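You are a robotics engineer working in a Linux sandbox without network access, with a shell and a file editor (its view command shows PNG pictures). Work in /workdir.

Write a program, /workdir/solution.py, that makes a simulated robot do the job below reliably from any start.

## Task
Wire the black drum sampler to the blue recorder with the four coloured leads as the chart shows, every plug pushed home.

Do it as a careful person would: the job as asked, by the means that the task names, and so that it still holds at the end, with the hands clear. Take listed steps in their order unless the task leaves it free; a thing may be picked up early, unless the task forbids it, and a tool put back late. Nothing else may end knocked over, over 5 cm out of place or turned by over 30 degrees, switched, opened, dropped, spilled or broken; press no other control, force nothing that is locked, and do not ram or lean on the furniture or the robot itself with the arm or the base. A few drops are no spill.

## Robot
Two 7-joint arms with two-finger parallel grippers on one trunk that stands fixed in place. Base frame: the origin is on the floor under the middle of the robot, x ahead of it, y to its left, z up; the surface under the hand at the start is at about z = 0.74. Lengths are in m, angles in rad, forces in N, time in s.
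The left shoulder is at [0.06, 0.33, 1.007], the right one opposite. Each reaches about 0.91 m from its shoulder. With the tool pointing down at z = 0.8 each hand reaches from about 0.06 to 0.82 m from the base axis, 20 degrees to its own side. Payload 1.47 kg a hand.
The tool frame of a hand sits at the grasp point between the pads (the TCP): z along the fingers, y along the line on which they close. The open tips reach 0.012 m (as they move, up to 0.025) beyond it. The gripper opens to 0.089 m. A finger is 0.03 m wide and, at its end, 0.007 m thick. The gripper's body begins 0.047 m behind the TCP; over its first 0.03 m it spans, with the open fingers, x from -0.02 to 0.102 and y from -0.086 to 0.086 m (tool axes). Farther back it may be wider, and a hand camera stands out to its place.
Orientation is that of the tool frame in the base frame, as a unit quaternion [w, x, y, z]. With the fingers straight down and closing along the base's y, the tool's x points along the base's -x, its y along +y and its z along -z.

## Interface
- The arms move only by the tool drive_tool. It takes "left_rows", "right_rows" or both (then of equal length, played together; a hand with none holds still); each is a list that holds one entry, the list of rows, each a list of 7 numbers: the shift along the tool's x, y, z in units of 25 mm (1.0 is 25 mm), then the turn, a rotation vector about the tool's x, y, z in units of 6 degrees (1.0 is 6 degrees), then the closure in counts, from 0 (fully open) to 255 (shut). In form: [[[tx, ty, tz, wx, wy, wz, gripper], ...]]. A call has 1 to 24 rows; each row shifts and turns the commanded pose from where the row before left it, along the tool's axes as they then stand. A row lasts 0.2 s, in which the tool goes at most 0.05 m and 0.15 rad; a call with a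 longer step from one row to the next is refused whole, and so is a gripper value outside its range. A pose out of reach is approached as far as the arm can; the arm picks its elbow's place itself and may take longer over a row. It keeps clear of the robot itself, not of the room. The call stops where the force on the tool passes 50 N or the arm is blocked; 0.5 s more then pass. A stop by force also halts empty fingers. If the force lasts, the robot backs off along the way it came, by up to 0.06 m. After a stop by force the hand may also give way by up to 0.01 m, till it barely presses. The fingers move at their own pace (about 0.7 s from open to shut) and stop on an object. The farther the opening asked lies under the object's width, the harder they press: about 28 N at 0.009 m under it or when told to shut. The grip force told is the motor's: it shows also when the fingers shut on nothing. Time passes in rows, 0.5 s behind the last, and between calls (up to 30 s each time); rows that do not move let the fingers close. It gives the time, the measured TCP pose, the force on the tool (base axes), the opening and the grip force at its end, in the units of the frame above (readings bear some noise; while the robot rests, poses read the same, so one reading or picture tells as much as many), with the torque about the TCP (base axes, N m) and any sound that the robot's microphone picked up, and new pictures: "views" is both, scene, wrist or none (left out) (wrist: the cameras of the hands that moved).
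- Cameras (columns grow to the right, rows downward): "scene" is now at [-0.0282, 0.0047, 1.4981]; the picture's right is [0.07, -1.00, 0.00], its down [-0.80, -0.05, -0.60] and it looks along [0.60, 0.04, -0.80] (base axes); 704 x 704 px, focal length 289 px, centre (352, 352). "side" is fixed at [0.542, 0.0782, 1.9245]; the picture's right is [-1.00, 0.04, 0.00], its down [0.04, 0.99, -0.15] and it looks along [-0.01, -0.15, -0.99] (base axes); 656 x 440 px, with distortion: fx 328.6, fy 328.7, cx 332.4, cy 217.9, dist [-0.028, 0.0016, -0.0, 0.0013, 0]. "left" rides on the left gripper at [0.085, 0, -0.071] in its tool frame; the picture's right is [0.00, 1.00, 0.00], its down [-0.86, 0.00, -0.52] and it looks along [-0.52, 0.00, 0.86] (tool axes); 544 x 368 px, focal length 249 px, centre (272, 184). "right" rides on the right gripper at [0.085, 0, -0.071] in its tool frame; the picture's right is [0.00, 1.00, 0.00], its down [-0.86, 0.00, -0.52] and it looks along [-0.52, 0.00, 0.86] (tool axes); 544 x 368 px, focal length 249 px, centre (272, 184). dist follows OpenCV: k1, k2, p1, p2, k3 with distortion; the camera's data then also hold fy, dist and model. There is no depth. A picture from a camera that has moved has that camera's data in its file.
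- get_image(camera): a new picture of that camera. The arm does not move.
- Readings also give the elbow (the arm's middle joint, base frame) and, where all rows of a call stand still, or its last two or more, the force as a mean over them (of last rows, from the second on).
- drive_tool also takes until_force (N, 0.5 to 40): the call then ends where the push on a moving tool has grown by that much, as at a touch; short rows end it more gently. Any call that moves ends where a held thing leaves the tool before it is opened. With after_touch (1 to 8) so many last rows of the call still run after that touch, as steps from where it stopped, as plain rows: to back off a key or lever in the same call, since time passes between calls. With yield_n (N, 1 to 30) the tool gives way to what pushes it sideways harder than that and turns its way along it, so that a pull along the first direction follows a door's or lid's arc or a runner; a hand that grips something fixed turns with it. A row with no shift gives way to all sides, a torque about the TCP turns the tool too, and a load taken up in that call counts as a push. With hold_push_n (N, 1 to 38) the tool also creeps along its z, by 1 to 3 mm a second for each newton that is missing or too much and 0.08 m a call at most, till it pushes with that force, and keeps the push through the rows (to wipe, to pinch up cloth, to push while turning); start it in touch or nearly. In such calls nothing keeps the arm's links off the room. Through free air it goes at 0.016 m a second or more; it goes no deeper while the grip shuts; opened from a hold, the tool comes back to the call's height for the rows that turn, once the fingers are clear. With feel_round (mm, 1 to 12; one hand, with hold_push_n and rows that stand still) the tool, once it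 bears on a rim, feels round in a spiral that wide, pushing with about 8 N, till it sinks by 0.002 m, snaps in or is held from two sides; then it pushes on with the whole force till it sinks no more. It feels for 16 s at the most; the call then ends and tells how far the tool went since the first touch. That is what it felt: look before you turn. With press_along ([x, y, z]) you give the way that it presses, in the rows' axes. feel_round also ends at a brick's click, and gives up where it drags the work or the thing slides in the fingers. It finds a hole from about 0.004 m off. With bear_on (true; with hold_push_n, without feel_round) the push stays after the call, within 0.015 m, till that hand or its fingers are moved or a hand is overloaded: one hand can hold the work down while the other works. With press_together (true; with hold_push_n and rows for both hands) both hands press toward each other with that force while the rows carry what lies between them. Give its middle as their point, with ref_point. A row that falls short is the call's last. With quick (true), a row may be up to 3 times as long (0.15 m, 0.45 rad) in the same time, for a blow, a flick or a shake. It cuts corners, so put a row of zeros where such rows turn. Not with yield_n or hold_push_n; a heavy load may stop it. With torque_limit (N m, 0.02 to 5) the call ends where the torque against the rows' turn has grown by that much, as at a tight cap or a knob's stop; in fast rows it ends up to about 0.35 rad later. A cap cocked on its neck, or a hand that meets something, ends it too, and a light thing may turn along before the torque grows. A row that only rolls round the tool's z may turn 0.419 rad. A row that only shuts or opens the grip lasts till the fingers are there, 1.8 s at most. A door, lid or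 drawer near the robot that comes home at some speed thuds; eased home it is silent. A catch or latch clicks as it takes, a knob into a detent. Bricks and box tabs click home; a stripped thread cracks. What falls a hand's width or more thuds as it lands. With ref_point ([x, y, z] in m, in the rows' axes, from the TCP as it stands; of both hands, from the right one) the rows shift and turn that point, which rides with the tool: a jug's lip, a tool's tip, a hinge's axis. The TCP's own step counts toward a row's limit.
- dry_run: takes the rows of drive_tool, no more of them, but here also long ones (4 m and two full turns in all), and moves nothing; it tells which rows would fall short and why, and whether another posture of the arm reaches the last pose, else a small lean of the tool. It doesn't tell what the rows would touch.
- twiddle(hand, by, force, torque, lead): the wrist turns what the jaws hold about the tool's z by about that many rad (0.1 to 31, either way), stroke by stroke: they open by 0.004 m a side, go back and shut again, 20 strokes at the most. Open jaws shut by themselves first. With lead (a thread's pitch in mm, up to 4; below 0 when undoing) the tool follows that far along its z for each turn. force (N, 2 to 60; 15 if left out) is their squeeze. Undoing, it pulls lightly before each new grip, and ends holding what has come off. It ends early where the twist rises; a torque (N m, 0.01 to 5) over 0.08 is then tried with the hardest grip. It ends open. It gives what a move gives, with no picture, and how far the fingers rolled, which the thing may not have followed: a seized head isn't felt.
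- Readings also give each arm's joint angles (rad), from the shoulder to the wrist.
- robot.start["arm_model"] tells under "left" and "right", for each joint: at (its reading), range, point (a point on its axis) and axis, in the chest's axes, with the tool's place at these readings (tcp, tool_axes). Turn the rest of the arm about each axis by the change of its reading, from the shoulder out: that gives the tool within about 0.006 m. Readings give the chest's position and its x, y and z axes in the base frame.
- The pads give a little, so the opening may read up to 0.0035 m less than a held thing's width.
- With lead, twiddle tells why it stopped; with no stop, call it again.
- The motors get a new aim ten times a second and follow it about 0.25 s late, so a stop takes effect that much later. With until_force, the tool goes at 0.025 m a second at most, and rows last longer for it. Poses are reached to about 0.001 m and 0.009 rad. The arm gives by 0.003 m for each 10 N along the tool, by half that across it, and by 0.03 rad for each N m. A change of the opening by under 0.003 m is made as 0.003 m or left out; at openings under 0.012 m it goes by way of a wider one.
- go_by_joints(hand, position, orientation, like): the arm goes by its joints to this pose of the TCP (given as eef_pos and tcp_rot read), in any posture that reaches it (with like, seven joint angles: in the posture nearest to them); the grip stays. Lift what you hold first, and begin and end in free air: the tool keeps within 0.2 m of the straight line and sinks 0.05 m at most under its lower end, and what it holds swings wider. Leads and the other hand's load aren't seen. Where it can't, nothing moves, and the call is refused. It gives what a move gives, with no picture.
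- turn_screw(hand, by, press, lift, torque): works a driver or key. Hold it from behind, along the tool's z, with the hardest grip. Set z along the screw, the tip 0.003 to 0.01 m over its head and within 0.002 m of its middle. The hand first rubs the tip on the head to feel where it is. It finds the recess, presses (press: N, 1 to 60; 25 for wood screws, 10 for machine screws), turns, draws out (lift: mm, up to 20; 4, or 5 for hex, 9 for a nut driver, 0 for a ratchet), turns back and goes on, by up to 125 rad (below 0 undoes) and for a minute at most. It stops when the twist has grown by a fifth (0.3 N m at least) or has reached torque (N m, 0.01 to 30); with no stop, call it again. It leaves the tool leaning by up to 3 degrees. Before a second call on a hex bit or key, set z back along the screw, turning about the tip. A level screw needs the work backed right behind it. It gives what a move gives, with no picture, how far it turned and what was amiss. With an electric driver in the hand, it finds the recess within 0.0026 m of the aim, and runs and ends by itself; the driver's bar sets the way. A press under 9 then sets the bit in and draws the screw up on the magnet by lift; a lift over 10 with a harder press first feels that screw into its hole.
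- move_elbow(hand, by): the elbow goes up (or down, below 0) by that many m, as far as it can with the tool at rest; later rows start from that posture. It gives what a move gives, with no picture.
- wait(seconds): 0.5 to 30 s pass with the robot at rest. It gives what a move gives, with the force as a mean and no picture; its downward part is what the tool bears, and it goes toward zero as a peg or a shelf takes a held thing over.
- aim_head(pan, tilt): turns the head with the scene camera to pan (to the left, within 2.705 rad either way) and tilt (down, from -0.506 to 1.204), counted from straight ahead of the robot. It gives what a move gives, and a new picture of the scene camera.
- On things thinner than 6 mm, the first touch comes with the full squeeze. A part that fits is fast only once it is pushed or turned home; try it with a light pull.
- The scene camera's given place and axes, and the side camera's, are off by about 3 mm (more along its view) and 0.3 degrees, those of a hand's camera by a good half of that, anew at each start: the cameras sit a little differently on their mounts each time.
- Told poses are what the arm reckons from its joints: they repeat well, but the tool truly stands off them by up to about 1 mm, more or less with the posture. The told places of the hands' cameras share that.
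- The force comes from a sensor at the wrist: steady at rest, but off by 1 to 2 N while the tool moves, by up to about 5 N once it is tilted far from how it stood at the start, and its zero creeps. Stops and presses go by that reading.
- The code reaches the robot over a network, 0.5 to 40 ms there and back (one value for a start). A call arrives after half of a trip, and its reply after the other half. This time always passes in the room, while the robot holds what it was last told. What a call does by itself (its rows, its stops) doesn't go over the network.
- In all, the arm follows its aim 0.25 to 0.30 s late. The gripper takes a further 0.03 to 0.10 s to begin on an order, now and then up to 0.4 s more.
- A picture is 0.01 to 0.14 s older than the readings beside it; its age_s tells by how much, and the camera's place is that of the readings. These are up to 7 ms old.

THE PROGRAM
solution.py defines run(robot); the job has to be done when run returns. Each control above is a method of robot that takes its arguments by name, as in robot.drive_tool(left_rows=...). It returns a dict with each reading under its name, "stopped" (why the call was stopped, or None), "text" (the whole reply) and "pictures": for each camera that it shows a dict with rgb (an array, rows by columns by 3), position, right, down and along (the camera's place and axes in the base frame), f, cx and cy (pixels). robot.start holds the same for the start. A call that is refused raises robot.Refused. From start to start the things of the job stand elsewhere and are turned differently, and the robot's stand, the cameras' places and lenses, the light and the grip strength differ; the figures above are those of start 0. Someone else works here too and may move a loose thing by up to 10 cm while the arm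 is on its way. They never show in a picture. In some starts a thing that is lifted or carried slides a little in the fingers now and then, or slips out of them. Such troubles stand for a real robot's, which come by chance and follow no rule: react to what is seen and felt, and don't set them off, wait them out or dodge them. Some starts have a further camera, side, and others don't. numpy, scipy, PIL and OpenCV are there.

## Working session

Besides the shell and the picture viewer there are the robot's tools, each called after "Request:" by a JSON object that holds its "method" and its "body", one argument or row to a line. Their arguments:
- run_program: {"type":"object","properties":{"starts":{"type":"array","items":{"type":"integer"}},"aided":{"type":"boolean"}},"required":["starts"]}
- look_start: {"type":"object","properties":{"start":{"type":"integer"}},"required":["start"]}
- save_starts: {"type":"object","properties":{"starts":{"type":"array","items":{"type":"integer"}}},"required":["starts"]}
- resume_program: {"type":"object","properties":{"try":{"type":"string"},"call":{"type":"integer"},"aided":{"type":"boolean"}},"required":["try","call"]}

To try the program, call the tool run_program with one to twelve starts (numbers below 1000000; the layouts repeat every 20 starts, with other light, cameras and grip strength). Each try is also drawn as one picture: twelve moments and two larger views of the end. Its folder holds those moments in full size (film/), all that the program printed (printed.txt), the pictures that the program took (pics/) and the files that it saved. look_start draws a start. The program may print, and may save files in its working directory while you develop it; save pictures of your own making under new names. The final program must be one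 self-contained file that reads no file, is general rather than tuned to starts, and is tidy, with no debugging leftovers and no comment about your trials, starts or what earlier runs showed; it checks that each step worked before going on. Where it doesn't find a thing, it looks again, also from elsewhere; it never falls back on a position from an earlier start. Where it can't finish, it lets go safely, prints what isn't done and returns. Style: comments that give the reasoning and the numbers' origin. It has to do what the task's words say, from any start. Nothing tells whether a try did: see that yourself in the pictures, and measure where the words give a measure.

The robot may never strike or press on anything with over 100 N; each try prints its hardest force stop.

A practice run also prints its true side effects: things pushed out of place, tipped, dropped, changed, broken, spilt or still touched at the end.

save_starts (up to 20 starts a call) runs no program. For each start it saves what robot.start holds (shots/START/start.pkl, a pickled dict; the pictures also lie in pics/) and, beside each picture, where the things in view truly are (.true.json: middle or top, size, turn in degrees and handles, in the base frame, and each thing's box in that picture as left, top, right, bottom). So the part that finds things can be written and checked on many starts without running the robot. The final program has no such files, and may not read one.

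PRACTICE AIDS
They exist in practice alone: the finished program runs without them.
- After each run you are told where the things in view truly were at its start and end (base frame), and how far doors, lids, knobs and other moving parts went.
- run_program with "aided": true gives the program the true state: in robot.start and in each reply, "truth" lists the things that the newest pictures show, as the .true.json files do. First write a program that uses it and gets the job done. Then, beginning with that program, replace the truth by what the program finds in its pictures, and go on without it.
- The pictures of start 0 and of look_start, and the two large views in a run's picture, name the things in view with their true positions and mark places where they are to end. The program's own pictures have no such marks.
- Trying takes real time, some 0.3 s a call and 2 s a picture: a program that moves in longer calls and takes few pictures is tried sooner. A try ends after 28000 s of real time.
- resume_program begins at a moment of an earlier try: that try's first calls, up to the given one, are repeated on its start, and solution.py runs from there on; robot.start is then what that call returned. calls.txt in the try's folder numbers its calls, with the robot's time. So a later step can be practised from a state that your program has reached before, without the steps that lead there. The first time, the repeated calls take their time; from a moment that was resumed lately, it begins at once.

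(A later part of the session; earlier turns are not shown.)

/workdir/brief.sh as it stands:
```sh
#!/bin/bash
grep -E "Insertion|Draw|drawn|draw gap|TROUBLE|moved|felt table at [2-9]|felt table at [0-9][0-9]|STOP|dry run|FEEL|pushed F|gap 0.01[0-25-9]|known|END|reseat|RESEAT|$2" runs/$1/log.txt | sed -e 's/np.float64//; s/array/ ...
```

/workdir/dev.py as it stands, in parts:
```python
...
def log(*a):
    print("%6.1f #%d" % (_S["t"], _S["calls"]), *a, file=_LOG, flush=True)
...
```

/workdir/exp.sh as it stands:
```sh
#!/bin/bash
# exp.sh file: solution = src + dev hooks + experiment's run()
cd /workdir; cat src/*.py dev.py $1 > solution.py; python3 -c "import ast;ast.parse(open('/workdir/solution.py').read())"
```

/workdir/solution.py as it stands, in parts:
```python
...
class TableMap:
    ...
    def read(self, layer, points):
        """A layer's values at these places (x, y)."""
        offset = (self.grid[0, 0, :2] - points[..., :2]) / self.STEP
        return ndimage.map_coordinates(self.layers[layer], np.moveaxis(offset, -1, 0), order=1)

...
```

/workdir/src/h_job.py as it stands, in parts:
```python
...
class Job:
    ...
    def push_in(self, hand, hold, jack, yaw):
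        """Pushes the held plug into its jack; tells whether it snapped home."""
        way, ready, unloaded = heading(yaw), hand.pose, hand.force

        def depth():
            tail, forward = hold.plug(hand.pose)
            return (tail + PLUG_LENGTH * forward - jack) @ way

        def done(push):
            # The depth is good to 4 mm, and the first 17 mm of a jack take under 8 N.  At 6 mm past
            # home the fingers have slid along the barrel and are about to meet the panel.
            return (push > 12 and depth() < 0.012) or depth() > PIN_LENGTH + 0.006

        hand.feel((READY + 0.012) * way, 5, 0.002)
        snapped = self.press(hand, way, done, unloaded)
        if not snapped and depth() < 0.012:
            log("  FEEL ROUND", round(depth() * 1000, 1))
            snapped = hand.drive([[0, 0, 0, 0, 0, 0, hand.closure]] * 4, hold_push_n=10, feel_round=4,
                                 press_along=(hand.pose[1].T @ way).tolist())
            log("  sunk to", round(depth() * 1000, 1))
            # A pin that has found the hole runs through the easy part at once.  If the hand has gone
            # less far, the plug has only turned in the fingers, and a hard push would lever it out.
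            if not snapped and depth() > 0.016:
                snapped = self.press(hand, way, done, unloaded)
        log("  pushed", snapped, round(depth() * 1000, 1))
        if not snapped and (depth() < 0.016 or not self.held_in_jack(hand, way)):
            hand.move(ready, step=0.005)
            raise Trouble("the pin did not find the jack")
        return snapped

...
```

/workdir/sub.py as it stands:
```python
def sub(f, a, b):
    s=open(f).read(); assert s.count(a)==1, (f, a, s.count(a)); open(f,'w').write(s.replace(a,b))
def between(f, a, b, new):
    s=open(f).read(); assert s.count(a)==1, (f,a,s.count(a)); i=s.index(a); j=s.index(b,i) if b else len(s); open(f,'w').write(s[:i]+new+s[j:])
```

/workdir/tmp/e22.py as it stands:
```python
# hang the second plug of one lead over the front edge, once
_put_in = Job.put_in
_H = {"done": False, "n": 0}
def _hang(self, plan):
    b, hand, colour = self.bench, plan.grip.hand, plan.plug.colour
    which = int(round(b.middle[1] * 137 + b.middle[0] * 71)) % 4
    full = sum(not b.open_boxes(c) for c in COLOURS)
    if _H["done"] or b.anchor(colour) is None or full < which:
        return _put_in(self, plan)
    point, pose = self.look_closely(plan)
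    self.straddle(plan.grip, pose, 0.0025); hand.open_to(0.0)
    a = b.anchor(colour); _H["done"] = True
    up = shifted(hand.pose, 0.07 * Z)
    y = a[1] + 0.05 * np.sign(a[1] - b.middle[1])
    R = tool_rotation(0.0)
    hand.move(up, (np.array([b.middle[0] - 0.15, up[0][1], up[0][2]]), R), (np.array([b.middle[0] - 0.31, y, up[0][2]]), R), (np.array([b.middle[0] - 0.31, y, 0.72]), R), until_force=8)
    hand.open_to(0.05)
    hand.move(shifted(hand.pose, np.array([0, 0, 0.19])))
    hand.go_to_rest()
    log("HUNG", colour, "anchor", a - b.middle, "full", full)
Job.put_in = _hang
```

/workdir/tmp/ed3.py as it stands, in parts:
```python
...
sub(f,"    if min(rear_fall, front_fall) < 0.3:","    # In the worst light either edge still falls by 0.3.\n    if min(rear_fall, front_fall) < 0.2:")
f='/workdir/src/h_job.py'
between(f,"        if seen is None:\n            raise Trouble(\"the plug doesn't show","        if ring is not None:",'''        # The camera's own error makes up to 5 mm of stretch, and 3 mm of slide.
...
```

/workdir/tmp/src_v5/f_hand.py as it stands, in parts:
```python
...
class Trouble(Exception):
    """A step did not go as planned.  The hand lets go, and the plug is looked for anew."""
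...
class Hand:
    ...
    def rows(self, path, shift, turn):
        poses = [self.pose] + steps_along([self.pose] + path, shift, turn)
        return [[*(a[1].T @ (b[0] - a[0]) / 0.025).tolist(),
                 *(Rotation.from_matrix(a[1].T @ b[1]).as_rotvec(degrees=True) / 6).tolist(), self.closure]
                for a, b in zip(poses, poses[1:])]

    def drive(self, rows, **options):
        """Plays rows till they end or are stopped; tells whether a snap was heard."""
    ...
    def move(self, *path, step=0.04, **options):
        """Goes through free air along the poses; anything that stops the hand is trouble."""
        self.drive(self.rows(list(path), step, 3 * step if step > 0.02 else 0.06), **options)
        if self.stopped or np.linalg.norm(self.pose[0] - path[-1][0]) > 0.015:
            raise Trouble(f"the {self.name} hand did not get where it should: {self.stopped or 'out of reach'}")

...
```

View /workdir/tmp/m.png

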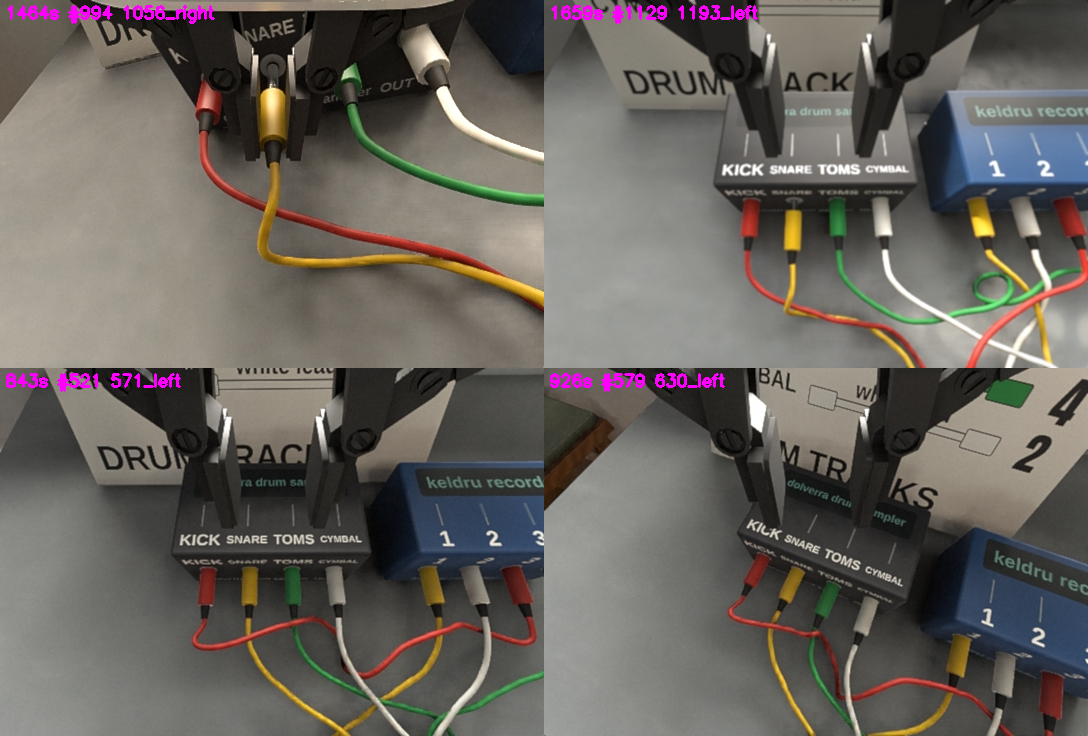

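```bash
cd /workdir && python3 - <<'E'
from sub import *
sub('src/h_job.py', '''            hand.move(ready, step=0.005)
            raise Trouble("the pin did not find the jack")
''', '''            # A pin that holds the hand back with more than the easy part's 8 N is in after all.
            hand.drive(hand.rows([ready], 0.005, 0.06), until_force=20)
            log("  back to", round(depth() * 1000, 1), bool(hand.stopped))
            if depth() < 0.004:
                raise Trouble("the pin did not find the jack")
''')
E
sed -i 's/    hand.move(up, (np.array(\[b.middle\[0\] - 0.15/    log("HANGING", colour)\n    hand.move(up, (np.array([b.middle[0] - 0.15/' tmp/e22.py; ./exp.sh tmp/e22.py
```

```text
(no output)
```

Request:
{"method": "run_program", "body": {
  "starts": [0,2,3,6,9,11,13,17],
  "aided": true
}}

```text
start 0: the program crashed; ended at 541 s after 322 calls; force stops 0; side effects: none; picture: runs/040_start0/film.png
truly, at the start (base frame, m): red lead middle [0.407, 0.349, 0.743]; red plug middle [0.52, 0.443, 0.747], turned -61.0 degrees; red plug middle [0.547, 0.395, 0.747], turned -61.0 degrees; yellow lead middle [0.619, -0.226, 0.743]; yellow plug middle [0.767, -0.251, 0.747], turned -125.0 degrees; yellow plug middle [0.735, -0.296, 0.747], turned -125.0 degrees; green lead middle [0.478, 0.213, 0.743]; green plug middle [0.604, 0.289, 0.747], turned -70.0 degrees; green plug middle [0.624, 0.237, 0.747], turned -70.0 degrees; white lead middle [0.573, -0.373, 0.743]; white plug middle [0.72, -0.386, 0.747], turned -106.0 degrees; white plug middle [0.705, -0.44, 0.747], turned -106.0 degrees; wiring chart middle [0.822, 0.107, 0.873], turned -92.0 degrees
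truly, at the end (base frame, m): red lead middle [0.479, 0.02, 0.766]; red plug middle [0.583, -0.125, 0.785], turned -90.0 degrees; red plug middle [0.583, 0.165, 0.785], turned -90.0 degrees; yellow lead middle [0.501, -0.209, 0.769]; yellow plug middle [0.621, -0.29, 0.747], turned 124.0 degrees; yellow plug middle [0.583, -0.045, 0.785], turned -89.0 degrees; green lead middle [0.524, -0.05, 0.769]; green plug middle [0.583, 0.085, 0.785], turned -90.0 degrees; green plug middle [0.583, -0.165, 0.785], turned -90.0 degrees; white lead middle [0.573, -0.373, 0.743]; white plug middle [0.72, -0.386, 0.747], turned -106.0 degrees; white plug middle [0.705, -0.44, 0.747], turned -106.0 degrees; pickup ring middle [0.576, -0.66, 0.744], turned -90.0 degrees; black pickup middle [0.466, -0.66, 0.755], turned -90.0 degrees; tailpiece middle [0.696, -0.69, 0.746], turned -90.0 degrees
yellow lead: no way was found to take the plug; trying again
Traceback (most recent call last):
  File "solution.py", line 1735, in run
    _run(_Spy(robot)); log("END")
    ~~~~^^^^^^^^^^^^^
  File "solution.py", line 1695, in run
    Job(robot).run()
    ~~~~~~~~~~~~~~^^
  File "solution.py", line 1678, in run
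    self.wire()
    ~~~~~~~~~^^
  File "solution.py", line 1644, in wire
    self.work_on(colour)
    ~~~~~~~~~~~~^^^^^^^^
  File "solution.py", line 1744, in _saving
    _work_on(self, colour)
    ~~~~~~~~^^^^^^^^^^^^^^
  File "solution.py", line 1608, in work_on
    self.put_in(plan)
    ~~~~~~~~~~~^^^^^^
  File "solution.py", line 1763, in _hang
    self.straddle(plan.grip, pose, 0.0025); hand.open_to(0.0)
    ^^^^^^^^^^^^^
AttributeError: 'Job' object has no attribute 'straddle'

start 2: the program crashed; ended at 561 s after 361 calls; force stops 0; side effects: none; picture: runs/040_start2/film.png
truly, at the start (base frame, m): red lead middle [0.443, 0.352, 0.743]; red plug middle [0.589, 0.369, 0.747], turned -94.0 degrees; red plug middle [0.585, 0.313, 0.747], turned -94.0 degrees; yellow lead middle [0.405, -0.24, 0.743]; yellow plug middle [0.55, -0.269, 0.747], turned -112.0 degrees; yellow plug middle [0.529, -0.321, 0.747], turned -112.0 degrees; green lead middle [0.417, 0.186, 0.743]; green plug middle [0.558, 0.226, 0.747], turned -85.0 degrees; green plug middle [0.563, 0.171, 0.747], turned -85.0 degrees; white lead middle [0.538, -0.354, 0.743]; white plug middle [0.672, -0.29, 0.747], turned -103.0 degrees; white plug middle [0.659, -0.344, 0.747], turned -103.0 degrees; wiring chart middle [0.778, 0.075, 0.873], turned -90.0 degrees
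truly, at the end (base frame, m): red lead middle [0.422, 0.234, 0.752]; red plug middle [0.57, 0.365, 0.747], turned -63.0 degrees; red plug middle [0.533, 0.115, 0.785], turned -90.0 degrees; yellow lead middle [0.414, -0.011, 0.764]; yellow plug middle [0.533, -0.095, 0.785], turned -90.0 degrees; yellow plug middle [0.533, 0.075, 0.785], turned -90.0 degrees; green lead middle [0.459, -0.101, 0.771]; green plug middle [0.533, 0.035, 0.785], turned -90.0 degrees; green plug middle [0.533, -0.215, 0.785], turned -90.0 degrees; white lead middle [0.408, -0.072, 0.765]; white plug middle [0.533, -0.135, 0.785], turned -90.0 degrees; white plug middle [0.533, -0.005, 0.785], turned -90.0 degrees; black pickup middle [0.416, -0.71, 0.755], turned -90.0 degrees; pickup ring middle [0.526, -0.71, 0.744], turned -90.0 degrees; wiring chart middle [0.778, 0.075, 0.873], turned -90.0 degrees; gold pickup middle [0.416, -0.8, 0.755], turned -90.0 degrees
truly, parts that move: second window handle turns from 0 (shut) to 90 (open) degrees: 0 at the start, 0 to 0 on the way, 0 at the end
Traceback (most recent call last):
  File "solution.py", line 1735, in run
    _run(_Spy(robot)); log("END")
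    ~~~~^^^^^^^^^^^^^
  File "solution.py", line 1695, in run
    Job(robot).run()
    ~~~~~~~~~~~~~~^^
  File "solution.py", line 1678, in run
    self.wire()
    ~~~~~~~~~^^
  File "solution.py", line 1644, in wire
    self.work_on(colour)
    ~~~~~~~~~~~~^^^^^^^^
  File "solution.py", line 1744, in _saving
    _work_on(self, colour)
    ~~~~~~~~^^^^^^^^^^^^^^
  File "solution.py", line 1608, in work_on
    self.put_in(plan)
    ~~~~~~~~~~~^^^^^^
  File "solution.py", line 1763, in _hang
    self.straddle(plan.grip, pose, 0.0025); hand.open_to(0.0)
    ^^^^^^^^^^^^^
AttributeError: 'Job' object has no attribute 'straddle'

start 3: the program crashed; ended at 369 s after 233 calls; force stops 0; side effects: none; picture: runs/040_start3/film.png
truly, at the start (base frame, m): red lead middle [0.452, 0.474, 0.741]; red plug middle [0.59, 0.421, 0.747], turned -122.0 degrees; red plug middle [0.56, 0.374, 0.747], turned -122.0 degrees; yellow lead middle [0.452, -0.198, 0.743]; yellow plug middle [0.597, -0.225, 0.747], turned -111.0 degrees; yellow plug middle [0.576, -0.277, 0.747], turned -111.0 degrees; green lead middle [0.521, 0.335, 0.743]; green plug middle [0.666, 0.315, 0.747], turned -109.0 degrees; green plug middle [0.648, 0.262, 0.747], turned -109.0 degrees; white lead middle [0.476, -0.388, 0.743]; white plug middle [0.617, -0.346, 0.747], turned -84.0 degrees; white plug middle [0.622, -0.402, 0.747], turned -84.0 degrees; wiring chart middle [0.827, 0.096, 0.873], turned -91.0 degrees
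truly, at the end (base frame, m): red lead middle [0.438, 0.204, 0.752]; red plug middle [0.583, 0.166, 0.785], turned -91.0 degrees; red plug middle [0.501, 0.341, 0.747], turned -29.0 degrees; yellow lead middle [0.532, 0.074, 0.759]; yellow plug middle [0.583, 0.125, 0.785], turned -90.0 degrees; yellow plug middle [0.583, -0.045, 0.785], turned -90.0 degrees; green lead middle [0.483, -0.042, 0.764]; green plug middle [0.583, -0.165, 0.785], turned -90.0 degrees; green plug middle [0.583, 0.085, 0.785], turned -90.0 degrees; white lead middle [0.476, -0.388, 0.743]; white plug middle [0.617, -0.346, 0.747], turned -84.0 degrees; white plug middle [0.622, -0.402, 0.747], turned -84.0 degrees; black pickup middle [0.466, -0.66, 0.755], turned -90.0 degrees; gold pickup middle [0.466, -0.75, 0.755], turned -90.0 degrees; pickup ring middle [0.576, -0.66, 0.744], turned -90.0 degrees; pickup ring middle [0.576, -0.75, 0.744], turned -90.0 degrees
Traceback (most recent call last):
  File "solution.py", line 1735, in run
    _run(_Spy(robot)); log("END")
    ~~~~^^^^^^^^^^^^^
  File "solution.py", line 1695, in run
    Job(robot).run()
    ~~~~~~~~~~~~~~^^
  File "solution.py", line 1678, in run
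    self.wire()
    ~~~~~~~~~^^
  File "solution.py", line 1644, in wire
    self.work_on(colour)
    ~~~~~~~~~~~~^^^^^^^^
  File "solution.py", line 1744, in _saving
    _work_on(self, colour)
    ~~~~~~~~^^^^^^^^^^^^^^
  File "solution.py", line 1608, in work_on
    self.put_in(plan)
    ~~~~~~~~~~~^^^^^^
  File "solution.py", line 1763, in _hang
    self.straddle(plan.grip, pose, 0.0025); hand.open_to(0.0)
    ^^^^^^^^^^^^^
AttributeError: 'Job' object has no attribute 'straddle'

start 6: the program crashed; ended at 309 s after 201 calls; force stops 0; side effects: none; picture: runs/040_start6/film.png
truly, at the start (base frame, m): red lead middle [0.406, 0.223, 0.743]; red plug middle [0.534, 0.296, 0.747], turned -71.0 degrees; red plug middle [0.552, 0.244, 0.747], turned -71.0 degrees; yellow lead middle [0.469, -0.363, 0.743]; yellow plug middle [0.616, -0.356, 0.747], turned -98.0 degrees; yellow plug middle [0.608, -0.411, 0.747], turned -98.0 degrees; green lead middle [0.381, 0.127, 0.743]; green plug middle [0.513, 0.192, 0.747], turned -74.0 degrees; green plug middle [0.528, 0.139, 0.747], turned -75.0 degrees; white lead middle [0.386, -0.576, 0.743]; white plug middle [0.506, -0.491, 0.747], turned -65.0 degrees; white plug middle [0.53, -0.542, 0.747], turned -65.0 degrees; wiring chart middle [0.728, 0.025, 0.873], turned -90.0 degrees
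truly, at the end (base frame, m): red lead middle [0.34, 0.15, 0.753]; red plug middle [0.468, 0.272, 0.747], turned -68.0 degrees; red plug middle [0.483, 0.065, 0.785], turned -90.0 degrees; yellow lead middle [0.516, -0.348, 0.743]; yellow plug middle [0.684, -0.366, 0.747], turned -100.0 degrees; yellow plug middle [0.617, -0.42, 0.747], turned -98.0 degrees; green lead middle [0.427, -0.152, 0.769]; green plug middle [0.483, -0.015, 0.785], turned -90.0 degrees; green plug middle [0.483, -0.265, 0.785], turned -90.0 degrees; white lead middle [0.386, -0.576, 0.743]; white plug middle [0.506, -0.491, 0.747], turned -65.0 degrees; white plug middle [0.53, -0.542, 0.747], turned -65.0 degrees; black pickup middle [0.366, -0.76, 0.755], turned -90.0 degrees; pickup ring middle [0.476, -0.76, 0.744], turned -90.0 degrees; wiring chart middle [0.728, 0.025, 0.873], turned -90.0 degrees; gold pickup middle [0.366, -0.85, 0.755], turned -90.0 degrees
truly, parts that move: second window handle turns from 0 (shut) to 90 (open) degrees: 0 at the start, 0 to 0 on the way, 0 at the end
yellow lead: the fingers did not get down to the table; trying again
Traceback (most recent call last):
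  File "solution.py", line 1735, in run
    _run(_Spy(robot)); log("END")
    ~~~~^^^^^^^^^^^^^
  File "solution.py", line 1695, in run
    Job(robot).run()
    ~~~~~~~~~~~~~~^^
  File "solution.py", line 1678, in run
    self.wire()
    ~~~~~~~~~^^
  File "solution.py", line 1644, in wire
    self.work_on(colour)
    ~~~~~~~~~~~~^^^^^^^^
  File "solution.py", line 1744, in _saving
    _work_on(self, colour)
    ~~~~~~~~^^^^^^^^^^^^^^
  File "solution.py", line 1608, in work_on
    self.put_in(plan)
    ~~~~~~~~~~~^^^^^^
  File "solution.py", line 1763, in _hang
    self.straddle(plan.grip, pose, 0.0025); hand.open_to(0.0)
    ^^^^^^^^^^^^^
AttributeError: 'Job' object has no attribute 'straddle'

start 9: the program crashed; ended at 105 s after 78 calls; force stops 0; side effects: none; picture: runs/040_start9/film.png
truly, at the start (base frame, m): red lead middle [0.58, 0.457, 0.743]; red plug middle [0.722, 0.496, 0.747], turned -85.0 degrees; red plug middle [0.727, 0.44, 0.747], turned -85.0 degrees; yellow lead middle [0.379, -0.12, 0.742]; yellow plug middle [0.52, -0.081, 0.747], turned -85.0 degrees; yellow plug middle [0.525, -0.136, 0.747], turned -85.0 degrees; green lead middle [0.449, 0.375, 0.743]; green plug middle [0.591, 0.338, 0.747], turned -115.0 degrees; green plug middle [0.568, 0.288, 0.747], turned -115.0 degrees; white lead middle [0.453, -0.396, 0.743]; white plug middle [0.586, -0.333, 0.747], turned -75.0 degrees; white plug middle [0.6, -0.387, 0.747], turned -75.0 degrees; wiring chart middle [0.823, 0.193, 0.873], turned -91.0 degrees
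truly, at the end (base frame, m): red lead middle [0.58, 0.457, 0.743]; red plug middle [0.722, 0.496, 0.747], turned -85.0 degrees; red plug middle [0.727, 0.44, 0.747], turned -85.0 degrees; yellow lead middle [0.418, -0.037, 0.752]; yellow plug middle [0.583, 0.005, 0.785], turned -90.0 degrees; yellow plug middle [0.526, -0.139, 0.747], turned -105.0 degrees; green lead middle [0.449, 0.375, 0.743]; green plug middle [0.591, 0.338, 0.747], turned -115.0 degrees; green plug middle [0.568, 0.288, 0.747], turned -115.0 degrees; white lead middle [0.453, -0.396, 0.743]; white plug middle [0.586, -0.333, 0.747], turned -75.0 degrees; white plug middle [0.6, -0.387, 0.747], turned -75.0 degrees; wiring chart middle [0.823, 0.193, 0.873], turned -91.0 degrees
Traceback (most recent call last):
  File "solution.py", line 1735, in run
    _run(_Spy(robot)); log("END")
    ~~~~^^^^^^^^^^^^^
  File "solution.py", line 1695, in run
    Job(robot).run()
    ~~~~~~~~~~~~~~^^
  File "solution.py", line 1678, in run
    self.wire()
    ~~~~~~~~~^^
  File "solution.py", line 1644, in wire
    self.work_on(colour)
    ~~~~~~~~~~~~^^^^^^^^
  File "solution.py", line 1744, in _saving
    _work_on(self, colour)
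    ~~~~~~~~^^^^^^^^^^^^^^
  File "solution.py", line 1608, in work_on
    self.put_in(plan)
    ~~~~~~~~~~~^^^^^^
  File "solution.py", line 1763, in _hang
    self.straddle(plan.grip, pose, 0.0025); hand.open_to(0.0)
    ^^^^^^^^^^^^^
AttributeError: 'Job' object has no attribute 'straddle'

start 11: the program crashed; ended at 393 s after 244 calls; force stops 0; side effects: none; picture: runs/040_start11/film.png
truly, at the start (base frame, m): red lead middle [0.513, 0.471, 0.743]; red plug middle [0.658, 0.494, 0.747], turned -92.0 degrees; red plug middle [0.656, 0.438, 0.747], turned -92.0 degrees; yellow lead middle [0.495, -0.269, 0.743]; yellow plug middle [0.625, -0.201, 0.747], turned -73.0 degrees; yellow plug middle [0.641, -0.254, 0.747], turned -73.0 degrees; green lead middle [0.308, 0.365, 0.743]; green plug middle [0.451, 0.33, 0.747], turned -114.0 degrees; green plug middle [0.428, 0.279, 0.747], turned -114.0 degrees; white lead middle [0.482, -0.386, 0.743]; white plug middle [0.615, -0.324, 0.747], turned -76.0 degrees; white plug middle [0.629, -0.379, 0.747], turned -76.0 degrees; wiring chart middle [0.722, 0.175, 0.873], turned -90.0 degrees
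truly, at the end (base frame, m): red lead middle [0.513, 0.471, 0.743]; red plug middle [0.658, 0.494, 0.747], turned -92.0 degrees; red plug middle [0.656, 0.438, 0.747], turned -92.0 degrees; yellow lead middle [0.364, 0.088, 0.763]; yellow plug middle [0.483, 0.005, 0.785], turned -90.0 degrees; yellow plug middle [0.483, 0.175, 0.785], turned -90.0 degrees; green lead middle [0.382, 0.009, 0.765]; green plug middle [0.483, -0.115, 0.785], turned -91.0 degrees; green plug middle [0.483, 0.135, 0.785], turned -90.0 degrees; white lead middle [0.37, -0.163, 0.752]; white plug middle [0.483, -0.035, 0.785], turned -89.0 degrees; white plug middle [0.501, -0.322, 0.747], turned -129.0 degrees; pickup ring middle [0.476, -0.61, 0.744], turned -90.0 degrees; black pickup middle [0.366, -0.61, 0.755], turned -90.0 degrees; tailpiece middle [0.596, -0.64, 0.746], turned -90.0 degrees; pickup ring middle [0.476, -0.7, 0.744], turned -90.0 degrees
truly, parts that move: second window handle turns from 0 (shut) to 90 (open) degrees: 0 at the start, 0 to 0 on the way, 0 at the end
Traceback (most recent call last):
  File "solution.py", line 1735, in run
    _run(_Spy(robot)); log("END")
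    ~~~~^^^^^^^^^^^^^
  File "solution.py", line 1695, in run
    Job(robot).run()
    ~~~~~~~~~~~~~~^^
  File "solution.py", line 1678, in run
    self.wire()
    ~~~~~~~~~^^
  File "solution.py", line 1644, in wire
    self.work_on(colour)
    ~~~~~~~~~~~~^^^^^^^^
  File "solution.py", line 1744, in _saving
    _work_on(self, colour)
    ~~~~~~~~^^^^^^^^^^^^^^
  File "solution.py", line 1608, in work_on
    self.put_in(plan)
    ~~~~~~~~~~~^^^^^^
  File "solution.py", line 1763, in _hang
    self.straddle(plan.grip, pose, 0.0025); hand.open_to(0.0)
    ^^^^^^^^^^^^^
AttributeError: 'Job' object has no attribute 'straddle'

start 13: the program crashed; ended at 402 s after 256 calls; force stops 0; side effects: none; picture: runs/040_start13/film.png
truly, at the start (base frame, m): red lead middle [0.528, 0.382, 0.743]; red plug middle [0.672, 0.406, 0.747], turned -89.0 degrees; red plug middle [0.673, 0.351, 0.747], turned -89.0 degrees; yellow lead middle [0.443, -0.279, 0.743]; yellow plug middle [0.589, -0.258, 0.747], turned -93.0 degrees; yellow plug middle [0.586, -0.314, 0.747], turned -93.0 degrees; green lead middle [0.438, 0.303, 0.743]; green plug middle [0.586, 0.299, 0.747], turned -100.0 degrees; green plug middle [0.572, 0.245, 0.747], turned -103.0 degrees; white lead middle [0.584, -0.338, 0.743]; white plug middle [0.732, -0.315, 0.747], turned -116.0 degrees; white plug middle [0.707, -0.365, 0.747], turned -116.0 degrees; black pickup middle [0.466, -0.66, 0.755], turned -90.0 degrees; gold pickup middle [0.466, -0.75, 0.755], turned -90.0 degrees; pickup ring middle [0.576, -0.66, 0.744], turned -90.0 degrees; pickup ring middle [0.576, -0.75, 0.744], turned -90.0 degrees
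truly, at the end (base frame, m): red lead middle [0.48, 0.283, 0.752]; red plug middle [0.637, 0.402, 0.747], turned -67.0 degrees; red plug middle [0.583, 0.165, 0.785], turned -90.0 degrees; yellow lead middle [0.465, 0.04, 0.763]; yellow plug middle [0.583, -0.045, 0.785], turned -90.0 degrees; yellow plug middle [0.583, 0.125, 0.785], turned -90.0 degrees; green lead middle [0.483, -0.041, 0.764]; green plug middle [0.583, -0.164, 0.785], turned -91.0 degrees; green plug middle [0.583, 0.085, 0.785], turned -90.0 degrees; white lead middle [0.583, -0.34, 0.743]; white plug middle [0.732, -0.315, 0.747], turned -111.0 degrees; white plug middle [0.707, -0.365, 0.747], turned -116.0 degrees; wiring chart middle [0.825, 0.169, 0.873], turned -90.0 degrees; black pickup middle [0.466, -0.66, 0.755], turned -90.0 degrees; gold pickup middle [0.466, -0.75, 0.755], turned -90.0 degrees; pickup ring middle [0.576, -0.66, 0.744], turned -90.0 degrees
Traceback (most recent call last):
  File "solution.py", line 1735, in run
    _run(_Spy(robot)); log("END")
    ~~~~^^^^^^^^^^^^^
  File "solution.py", line 1695, in run
    Job(robot).run()
    ~~~~~~~~~~~~~~^^
  File "solution.py", line 1678, in run
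    self.wire()
    ~~~~~~~~~^^
  File "solution.py", line 1644, in wire
    self.work_on(colour)
    ~~~~~~~~~~~~^^^^^^^^
  File "solution.py", line 1744, in _saving
    _work_on(self, colour)
    ~~~~~~~~^^^^^^^^^^^^^^
  File "solution.py", line 1608, in work_on
    self.put_in(plan)
    ~~~~~~~~~~~^^^^^^
  File "solution.py", line 1763, in _hang
    self.straddle(plan.grip, pose, 0.0025); hand.open_to(0.0)
    ^^^^^^^^^^^^^
AttributeError: 'Job' object has no attribute 'straddle'

start 17: the program crashed; ended at 269 s after 182 calls; force stops 0; side effects: none; picture: runs/040_start17/film.png
truly, at the start (base frame, m): red lead middle [0.439, 0.316, 0.743]; red plug middle [0.585, 0.336, 0.747], turned -93.0 degrees; red plug middle [0.582, 0.281, 0.747], turned -93.0 degrees; yellow lead middle [0.375, -0.315, 0.743]; yellow plug middle [0.514, -0.362, 0.747], turned -119.0 degrees; yellow plug middle [0.487, -0.411, 0.747], turned -119.0 degrees; green lead middle [0.341, 0.189, 0.742]; green plug middle [0.482, 0.147, 0.747], turned -117.0 degrees; green plug middle [0.457, 0.098, 0.747], turned -117.0 degrees; white lead middle [0.501, -0.448, 0.743]; white plug middle [0.651, -0.439, 0.747], turned -117.0 degrees; white plug middle [0.626, -0.488, 0.747], turned -117.0 degrees; wiring chart middle [0.775, 0.037, 0.873], turned -92.0 degrees
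truly, at the end (base frame, m): red lead middle [0.439, 0.316, 0.743]; red plug middle [0.585, 0.336, 0.747], turned -93.0 degrees; red plug middle [0.582, 0.281, 0.747], turned -93.0 degrees; yellow lead middle [0.37, -0.225, 0.752]; yellow plug middle [0.533, -0.145, 0.785], turned -90.0 degrees; yellow plug middle [0.449, -0.395, 0.747], turned -136.0 degrees; green lead middle [0.432, -0.141, 0.764]; green plug middle [0.533, -0.265, 0.785], turned -90.0 degrees; green plug middle [0.533, -0.015, 0.785], turned -89.0 degrees; white lead middle [0.501, -0.449, 0.743]; white plug middle [0.651, -0.439, 0.747], turned -117.0 degrees; white plug middle [0.626, -0.488, 0.747], turned -117.0 degrees; black pickup middle [0.416, -0.76, 0.755], turned -90.0 degrees; pickup ring middle [0.526, -0.76, 0.744], turned -90.0 degrees
truly, parts that move: second window handle turns from 0 (shut) to 90 (open) degrees: 0 at the start, 0 to 0 on the way, 0 at the end
Traceback (most recent call last):
  File "solution.py", line 1735, in run
    _run(_Spy(robot)); log("END")
    ~~~~^^^^^^^^^^^^^
  File "solution.py", line 1695, in run
    Job(robot).run()
    ~~~~~~~~~~~~~~^^
  File "solution.py", line 1678, in run
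    self.wire()
    ~~~~~~~~~^^
  File "solution.py", line 1644, in wire
    self.work_on(colour)
    ~~~~~~~~~~~~^^^^^^^^
  File "solution.py", line 1744, in _saving
    _work_on(self, colour)
    ~~~~~~~~^^^^^^^^^^^^^^
  File "solution.py", line 1608, in work_on
    self.put_in(plan)
    ~~~~~~~~~~~^^^^^^
  File "solution.py", line 1763, in _hang
    self.straddle(plan.grip, pose, 0.0025); hand.open_to(0.0)
    ^^^^^^^^^^^^^
AttributeError: 'Job' object has no attribute 'straddle'
```

```bash
cd /workdir && sed -i 's/self.straddle(plan.grip, pose, 0.0025); hand.open_to(0.0)/self.pinch(plan.grip, pose, 0.0025)/' tmp/e22.py && ./exp.sh tmp/e22.py && grep -c straddle solution.py; python3 - <<'E'
import re
s = open('/workdir/solution.py').read()
used = set(re.findall(r'\b(?:self|bench|hand|b|job|table)\.(\w+)\(', s)); defined = set(re.findall(r'def (\w+)', s))
print("called but not defined:", used - defined)
E
cp -r src tmp/src_v6
```

```text
0
called but not defined: {'max'}
```

Request:
{"method": "run_program", "body": {
  "starts": [0,2,3,6,9,11,13,17],
  "aided": true
}}

```text
start 0: the program ran to its end; ended at 1321 s after 790 calls; force stops 0; side effects: none; picture: runs/041_start0/film.png
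truly, at the start (base frame, m): red lead middle [0.407, 0.349, 0.743]; red plug middle [0.52, 0.443, 0.747], turned -61.0 degrees; red plug middle [0.547, 0.395, 0.747], turned -61.0 degrees; yellow lead middle [0.619, -0.226, 0.743]; yellow plug middle [0.767, -0.251, 0.747], turned -125.0 degrees; yellow plug middle [0.735, -0.296, 0.747], turned -125.0 degrees; green lead middle [0.478, 0.213, 0.743]; green plug middle [0.604, 0.289, 0.747], turned -70.0 degrees; green plug middle [0.624, 0.237, 0.747], turned -70.0 degrees; white lead middle [0.573, -0.373, 0.743]; white plug middle [0.72, -0.386, 0.747], turned -106.0 degrees; white plug middle [0.705, -0.44, 0.747], turned -106.0 degrees; wiring chart middle [0.822, 0.107, 0.873], turned -92.0 degrees
truly, at the end (base frame, m): red lead middle [0.483, 0.02, 0.766]; red plug middle [0.583, -0.125, 0.785], turned -90.0 degrees; red plug middle [0.583, 0.165, 0.785], turned -89.0 degrees; yellow lead middle [0.474, 0.04, 0.765]; yellow plug middle [0.583, 0.125, 0.785], turned 90.0 degrees; yellow plug middle [0.583, -0.045, 0.785], turned -90.0 degrees; green lead middle [0.53, -0.052, 0.768]; green plug middle [0.583, 0.085, 0.785], turned -89.0 degrees; green plug middle [0.583, -0.165, 0.785], turned -90.0 degrees; white lead middle [0.472, -0.073, 0.779]; white plug middle [0.583, -0.085, 0.785], turned -90.0 degrees; white plug middle [0.583, 0.045, 0.785], turned 90.0 degrees; black pickup middle [0.466, -0.66, 0.755], turned -90.0 degrees; gold pickup middle [0.466, -0.75, 0.755], turned -90.0 degrees; pickup ring middle [0.576, -0.66, 0.744], turned -90.0 degrees; pickup ring middle [0.576, -0.75, 0.744], turned -90.0 degrees
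yellow lead: the right hand did not get where it should: stopped in row 1 (right hand): the force on the tool changed by as much as was asked; the commanded pose now lies on the row's line, as far along as the tool got; trying again
yellow lead: the fingers did not get down to the table; trying again
yellow lead: the fingers did not get down to the table; trying again
yellow lead: the fingers did not get down to the table; trying again
yellow lead: the fingers did not get down to the table; trying again
yellow lead: the fingers did not get down to the table; trying again
white lead: the fingers did not get down to the table; trying again

start 2: the program ran to its end; ended at 902 s after 553 calls; force stops 0; side effects: none; picture: runs/041_start2/film.png
truly, at the start (base frame, m): red lead middle [0.443, 0.352, 0.743]; red plug middle [0.589, 0.369, 0.747], turned -94.0 degrees; red plug middle [0.585, 0.313, 0.747], turned -94.0 degrees; yellow lead middle [0.405, -0.24, 0.743]; yellow plug middle [0.55, -0.269, 0.747], turned -112.0 degrees; yellow plug middle [0.529, -0.321, 0.747], turned -112.0 degrees; green lead middle [0.417, 0.186, 0.743]; green plug middle [0.558, 0.226, 0.747], turned -85.0 degrees; green plug middle [0.563, 0.171, 0.747], turned -85.0 degrees; white lead middle [0.538, -0.354, 0.743]; white plug middle [0.672, -0.29, 0.747], turned -103.0 degrees; white plug middle [0.659, -0.344, 0.747], turned -103.0 degrees; wiring chart middle [0.778, 0.075, 0.873], turned -90.0 degrees
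truly, at the end (base frame, m): red lead middle [0.429, -0.008, 0.773]; red plug middle [0.533, -0.175, 0.785], turned 90.0 degrees; red plug middle [0.533, 0.115, 0.785], turned -89.0 degrees; yellow lead middle [0.419, -0.028, 0.767]; yellow plug middle [0.533, -0.095, 0.785], turned -90.0 degrees; yellow plug middle [0.533, 0.075, 0.785], turned -90.0 degrees; green lead middle [0.455, -0.099, 0.771]; green plug middle [0.533, 0.035, 0.785], turned -90.0 degrees; green plug middle [0.532, -0.215, 0.785], turned -90.0 degrees; white lead middle [0.41, -0.076, 0.765]; white plug middle [0.533, -0.135, 0.785], turned -90.0 degrees; white plug middle [0.533, -0.005, 0.785], turned -90.0 degrees; black pickup middle [0.416, -0.71, 0.755], turned -90.0 degrees; pickup ring middle [0.526, -0.71, 0.744], turned -90.0 degrees; gold pickup middle [0.416, -0.8, 0.755], turned -90.0 degrees; pickup ring middle [0.526, -0.8, 0.744], turned -90.0 degrees
truly, parts that move: second window handle turns from 0 (shut) to 90 (open) degrees: 0 at the start, 0 to 0 on the way, 0 at the end
red lead: the fingers shut on nothing; trying again
red lead: the left hand did not get where it should: stopped in row 9 (left hand): the force on the tool changed by as much as was asked; the commanded pose now lies on the row's line, as far along as the tool got; trying again

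start 3: the program ran to its end; ended at 778 s after 493 calls; force stops 0; side effects: none; picture: runs/041_start3/film.png
truly, at the start (base frame, m): red lead middle [0.452, 0.474, 0.741]; red plug middle [0.59, 0.421, 0.747], turned -122.0 degrees; red plug middle [0.56, 0.374, 0.747], turned -122.0 degrees; yellow lead middle [0.452, -0.198, 0.743]; yellow plug middle [0.597, -0.225, 0.747], turned -111.0 degrees; yellow plug middle [0.576, -0.277, 0.747], turned -111.0 degrees; green lead middle [0.521, 0.335, 0.743]; green plug middle [0.666, 0.315, 0.747], turned -109.0 degrees; green plug middle [0.648, 0.262, 0.747], turned -109.0 degrees; white lead middle [0.476, -0.388, 0.743]; white plug middle [0.617, -0.346, 0.747], turned -84.0 degrees; white plug middle [0.622, -0.402, 0.747], turned -84.0 degrees; wiring chart middle [0.827, 0.096, 0.873], turned -91.0 degrees
truly, at the end (base frame, m): red lead middle [0.533, 0.03, 0.824]; red plug middle [0.583, 0.165, 0.785], turned -90.0 degrees; red plug middle [0.583, -0.125, 0.785], turned 90.0 degrees; yellow lead middle [0.532, 0.074, 0.759]; yellow plug middle [0.583, 0.125, 0.785], turned -90.0 degrees; yellow plug middle [0.583, -0.045, 0.785], turned -90.0 degrees; green lead middle [0.483, -0.042, 0.763]; green plug middle [0.583, -0.164, 0.785], turned -91.0 degrees; green plug middle [0.583, 0.085, 0.785], turned -90.0 degrees; white lead middle [0.456, -0.02, 0.764]; white plug middle [0.583, -0.085, 0.785], turned -90.0 degrees; white plug middle [0.583, 0.045, 0.785], turned -90.0 degrees; black pickup middle [0.466, -0.66, 0.755], turned -90.0 degrees; gold pickup middle [0.466, -0.75, 0.755], turned -90.0 degrees; pickup ring middle [0.576, -0.66, 0.744], turned -90.0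 degrees; pickup ring middle [0.576, -0.75, 0.744], turned -90.0 degrees

start 6: the program ran to its end; ended at 786 s after 474 calls; force stops 0; side effects: none; picture: runs/041_start6/film.png
truly, at the start (base frame, m): red lead middle [0.406, 0.223, 0.743]; red plug middle [0.534, 0.296, 0.747], turned -71.0 degrees; red plug middle [0.552, 0.244, 0.747], turned -71.0 degrees; yellow lead middle [0.469, -0.363, 0.743]; yellow plug middle [0.616, -0.356, 0.747], turned -98.0 degrees; yellow plug middle [0.608, -0.411, 0.747], turned -98.0 degrees; green lead middle [0.381, 0.127, 0.743]; green plug middle [0.513, 0.192, 0.747], turned -74.0 degrees; green plug middle [0.528, 0.139, 0.747], turned -75.0 degrees; white lead middle [0.386, -0.576, 0.743]; white plug middle [0.506, -0.491, 0.747], turned -65.0 degrees; white plug middle [0.53, -0.542, 0.747], turned -65.0 degrees; wiring chart middle [0.728, 0.025, 0.873], turned -90.0 degrees
truly, at the end (base frame, m): red lead middle [0.393, -0.081, 0.772]; red plug middle [0.483, -0.225, 0.785], turned -90.0 degrees; red plug middle [0.483, 0.065, 0.785], turned -90.0 degrees; yellow lead middle [0.357, -0.067, 0.771]; yellow plug middle [0.483, -0.145, 0.785], turned -90.0 degrees; yellow plug middle [0.483, 0.025, 0.785], turned -90.0 degrees; green lead middle [0.426, -0.152, 0.768]; green plug middle [0.483, -0.015, 0.785], turned -90.0 degrees; green plug middle [0.483, -0.265, 0.785], turned -90.0 degrees; white lead middle [0.358, -0.098, 0.769]; white plug middle [0.483, -0.185, 0.785], turned -90.0 degrees; white plug middle [0.483, -0.055, 0.785], turned -90.0 degrees; black pickup middle [0.366, -0.76, 0.755], turned -90.0 degrees; pickup ring middle [0.476, -0.76, 0.744], turned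 -90.0 degrees; gold pickup middle [0.366, -0.85, 0.755], turned -90.0 degrees; tailpiece middle [0.596, -0.79, 0.746], turned -90.0 degrees
truly, parts that move: second window handle turns from 0 (shut) to 90 (open) degrees: 0 at the start, 0 to 0 on the way, 0 at the end
yellow lead: the fingers did not get down to the table; trying again
white lead: the right hand did not get where it should: out of reach; trying again

start 9: the program ran to its end; ended at 780 s after 474 calls; force stops 0; side effects: none; picture: runs/041_start9/film.png
truly, at the start (base frame, m): red lead middle [0.58, 0.457, 0.743]; red plug middle [0.722, 0.496, 0.747], turned -85.0 degrees; red plug middle [0.727, 0.44, 0.747], turned -85.0 degrees; yellow lead middle [0.379, -0.12, 0.742]; yellow plug middle [0.52, -0.081, 0.747], turned -85.0 degrees; yellow plug middle [0.525, -0.136, 0.747], turned -85.0 degrees; green lead middle [0.449, 0.375, 0.743]; green plug middle [0.591, 0.338, 0.747], turned -115.0 degrees; green plug middle [0.568, 0.288, 0.747], turned -115.0 degrees; white lead middle [0.453, -0.396, 0.743]; white plug middle [0.586, -0.333, 0.747], turned -75.0 degrees; white plug middle [0.6, -0.387, 0.747], turned -75.0 degrees; wiring chart middle [0.823, 0.193, 0.873], turned -91.0 degrees
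truly, at the end (base frame, m): red lead middle [0.469, 0.069, 0.776]; red plug middle [0.583, -0.075, 0.785], turned -90.0 degrees; red plug middle [0.583, 0.215, 0.785], turned -90.0 degrees; yellow lead middle [0.455, 0.063, 0.774]; yellow plug middle [0.583, 0.005, 0.785], turned -90.0 degrees; yellow plug middle [0.583, 0.175, 0.785], turned 90.0 degrees; green lead middle [0.473, 0.012, 0.77]; green plug middle [0.583, -0.115, 0.785], turned -91.0 degrees; green plug middle [0.583, 0.135, 0.785], turned -89.0 degrees; white lead middle [0.452, 0.011, 0.781]; white plug middle [0.583, -0.035, 0.785], turned -90.0 degrees; white plug middle [0.583, 0.095, 0.785], turned -90.0 degrees; black pickup middle [0.466, -0.61, 0.755], turned -90.0 degrees; gold pickup middle [0.466, -0.7, 0.755], turned -90.0 degrees; pickup ring middle [0.576, -0.61, 0.744], turned -90.0 degrees; pickup ring middle [0.576, -0.7, 0.744], turned -90.0 degrees

start 11: the program ran to its end; ended at 961 s after 574 calls; force stops 0; side effects: none; picture: runs/041_start11/film.png
truly, at the start (base frame, m): red lead middle [0.513, 0.471, 0.743]; red plug middle [0.658, 0.494, 0.747], turned -92.0 degrees; red plug middle [0.656, 0.438, 0.747], turned -92.0 degrees; yellow lead middle [0.495, -0.269, 0.743]; yellow plug middle [0.625, -0.201, 0.747], turned -73.0 degrees; yellow plug middle [0.641, -0.254, 0.747], turned -73.0 degrees; green lead middle [0.308, 0.365, 0.743]; green plug middle [0.451, 0.33, 0.747], turned -114.0 degrees; green plug middle [0.428, 0.279, 0.747], turned -114.0 degrees; white lead middle [0.482, -0.386, 0.743]; white plug middle [0.615, -0.324, 0.747], turned -76.0 degrees; white plug middle [0.629, -0.379, 0.747], turned -76.0 degrees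; wiring chart middle [0.722, 0.175, 0.873], turned -90.0 degrees
truly, at the end (base frame, m): red lead middle [0.371, 0.07, 0.78]; red plug middle [0.483, -0.075, 0.785], turned -91.0 degrees; red plug middle [0.483, 0.215, 0.785], turned -90.0 degrees; yellow lead middle [0.366, 0.091, 0.761]; yellow plug middle [0.483, 0.005, 0.785], turned -90.0 degrees; yellow plug middle [0.483, 0.175, 0.785], turned -90.0 degrees; green lead middle [0.384, 0.008, 0.763]; green plug middle [0.483, -0.115, 0.785], turned -91.0 degrees; green plug middle [0.483, 0.135, 0.785], turned -89.0 degrees; white lead middle [0.356, 0.011, 0.769]; white plug middle [0.483, -0.035, 0.785], turned -90.0 degrees; white plug middle [0.483, 0.095, 0.785], turned -90.0 degrees; black pickup middle [0.366, -0.61, 0.755], turned -90.0 degrees; pickup ring middle [0.476, -0.61, 0.744], turned -90.0 degrees; gold pickup middle [0.366, -0.7, 0.755], turned -90.0 degrees; pickup ring middle [0.476, -0.7, 0.744], turned -90.0 degrees
truly, parts that move: second window handle turns from 0 (shut) to 90 (open) degrees: 0 at the start, 0 to 0 on the way, 0 at the end
white lead: the right hand did not get where it should: out of reach; trying again

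start 13: the program ran to its end; ended at 1017 s after 636 calls; force stops 0; side effects: none; picture: runs/041_start13/film.png
truly, at the start (base frame, m): red lead middle [0.528, 0.382, 0.743]; red plug middle [0.672, 0.406, 0.747], turned -89.0 degrees; red plug middle [0.673, 0.351, 0.747], turned -89.0 degrees; yellow lead middle [0.443, -0.279, 0.743]; yellow plug middle [0.589, -0.258, 0.747], turned -93.0 degrees; yellow plug middle [0.586, -0.314, 0.747], turned -93.0 degrees; green lead middle [0.438, 0.303, 0.743]; green plug middle [0.586, 0.299, 0.747], turned -100.0 degrees; green plug middle [0.572, 0.245, 0.747], turned -103.0 degrees; white lead middle [0.584, -0.338, 0.743]; white plug middle [0.732, -0.315, 0.747], turned -116.0 degrees; white plug middle [0.707, -0.365, 0.747], turned -116.0 degrees; black pickup middle [0.466, -0.66, 0.755], turned -90.0 degrees; gold pickup middle [0.466, -0.75, 0.755], turned -90.0 degrees; pickup ring middle [0.576, -0.66, 0.744], turned -90.0 degrees; pickup ring middle [0.576, -0.75, 0.744], turned -90.0 degrees
truly, at the end (base frame, m): red lead middle [0.478, 0.03, 0.788]; red plug middle [0.583, -0.125, 0.785], turned 90.0 degrees; red plug middle [0.583, 0.165, 0.785], turned -90.0 degrees; yellow lead middle [0.464, 0.039, 0.764]; yellow plug middle [0.583, -0.045, 0.785], turned -90.0 degrees; yellow plug middle [0.583, 0.125, 0.785], turned -89.0 degrees; green lead middle [0.483, -0.042, 0.764]; green plug middle [0.583, -0.165, 0.785], turned -90.0 degrees; green plug middle [0.583, 0.085, 0.785], turned -90.0 degrees; white lead middle [0.458, -0.024, 0.766]; white plug middle [0.583, -0.085, 0.785], turned -90.0 degrees; white plug middle [0.583, 0.045, 0.785], turned -89.0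 degrees; black pickup middle [0.466, -0.66, 0.755], turned -90.0 degrees; gold pickup middle [0.466, -0.75, 0.755], turned -90.0 degrees; pickup ring middle [0.576, -0.66, 0.744], turned -90.0 degrees; pickup ring middle [0.576, -0.75, 0.744], turned -90.0 degrees
red lead: the pin did not find the jack; trying again

start 17: the program ran to its end; ended at 854 s after 520 calls; force stops 0; side effects: none; picture: runs/041_start17/film.png
truly, at the start (base frame, m): red lead middle [0.439, 0.316, 0.743]; red plug middle [0.585, 0.336, 0.747], turned -93.0 degrees; red plug middle [0.582, 0.281, 0.747], turned -93.0 degrees; yellow lead middle [0.375, -0.315, 0.743]; yellow plug middle [0.514, -0.362, 0.747], turned -119.0 degrees; yellow plug middle [0.487, -0.411, 0.747], turned -119.0 degrees; green lead middle [0.341, 0.189, 0.742]; green plug middle [0.482, 0.147, 0.747], turned -117.0 degrees; green plug middle [0.457, 0.098, 0.747], turned -117.0 degrees; white lead middle [0.501, -0.448, 0.743]; white plug middle [0.651, -0.439, 0.747], turned -117.0 degrees; white plug middle [0.626, -0.488, 0.747], turned -117.0 degrees; wiring chart middle [0.775, 0.037, 0.873], turned -92.0 degrees
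truly, at the end (base frame, m): red lead middle [0.433, -0.076, 0.771]; red plug middle [0.533, -0.225, 0.785], turned -91.0 degrees; red plug middle [0.533, 0.065, 0.785], turned -90.0 degrees; yellow lead middle [0.426, -0.101, 0.773]; yellow plug middle [0.533, -0.145, 0.785], turned -90.0 degrees; yellow plug middle [0.533, 0.025, 0.785], turned 90.0 degrees; green lead middle [0.434, -0.142, 0.761]; green plug middle [0.533, -0.265, 0.785], turned -90.0 degrees; green plug middle [0.533, -0.015, 0.785], turned -89.0 degrees; white lead middle [0.404, -0.12, 0.778]; white plug middle [0.533, -0.185, 0.785], turned -90.0 degrees; white plug middle [0.533, -0.055, 0.785], turned -90.0 degrees; black pickup middle [0.416, -0.76, 0.755], turned -90.0 degrees; pickup ring middle [0.526, -0.76, 0.744], turned -90.0 degrees; gold pickup middle [0.416, -0.85, 0.755], turned -90.0 degrees; pickup ring middle [0.526, -0.85, 0.744], turned -90.0 degrees
truly, parts that move: second window handle turns from 0 (shut) to 90 (open) degrees: 0 at the start, 0 to 0 on the way, 0 at the end
```

```bash
cd /workdir && for s in 0 2 3 6 9 11 13 17; do echo "$s: hanging $(grep -c HANGING runs/041_start$s/log.txt) hung $(grep -c HUNG runs/041_start$s/log.txt) hoists $(grep -c 'Draw ho' runs/041_start$s/log.txt) hooked $(grep -c HOOKED runs/041_start$s/log.txt) $(grep -B1 'TROUBLE.*out of reach' runs/041_start$s/log.txt | head -1 | cut -c1-70)"; done; ./brief.sh 041_start0 "HUNG|HANGING" | sed -n '/^ 2[89]/,$p' | grep -v "draw gap" | cut -c1-118 | head -44
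```

```text
0: hanging 1 hung 1 hoists 2 hooked 1 
2: hanging 1 hung 1 hoists 1 hooked 0 
3: hanging 1 hung 1 hoists 1 hooked 1 
6: hanging 1 hung 0 hoists 0 hooked 3  475.2 #284    > drive_tool right hand out of reach, approached as far
9: hanging 1 hung 1 hoists 1 hooked 0 
11: hanging 1 hung 0 hoists 1 hooked 0  416.8 #243    > drive_tool right hand out of reach, approached as far
13: hanging 1 hung 1 hoists 2 hooked 1 
17: hanging 1 hung 1 hoists 1 hooked 0 
```

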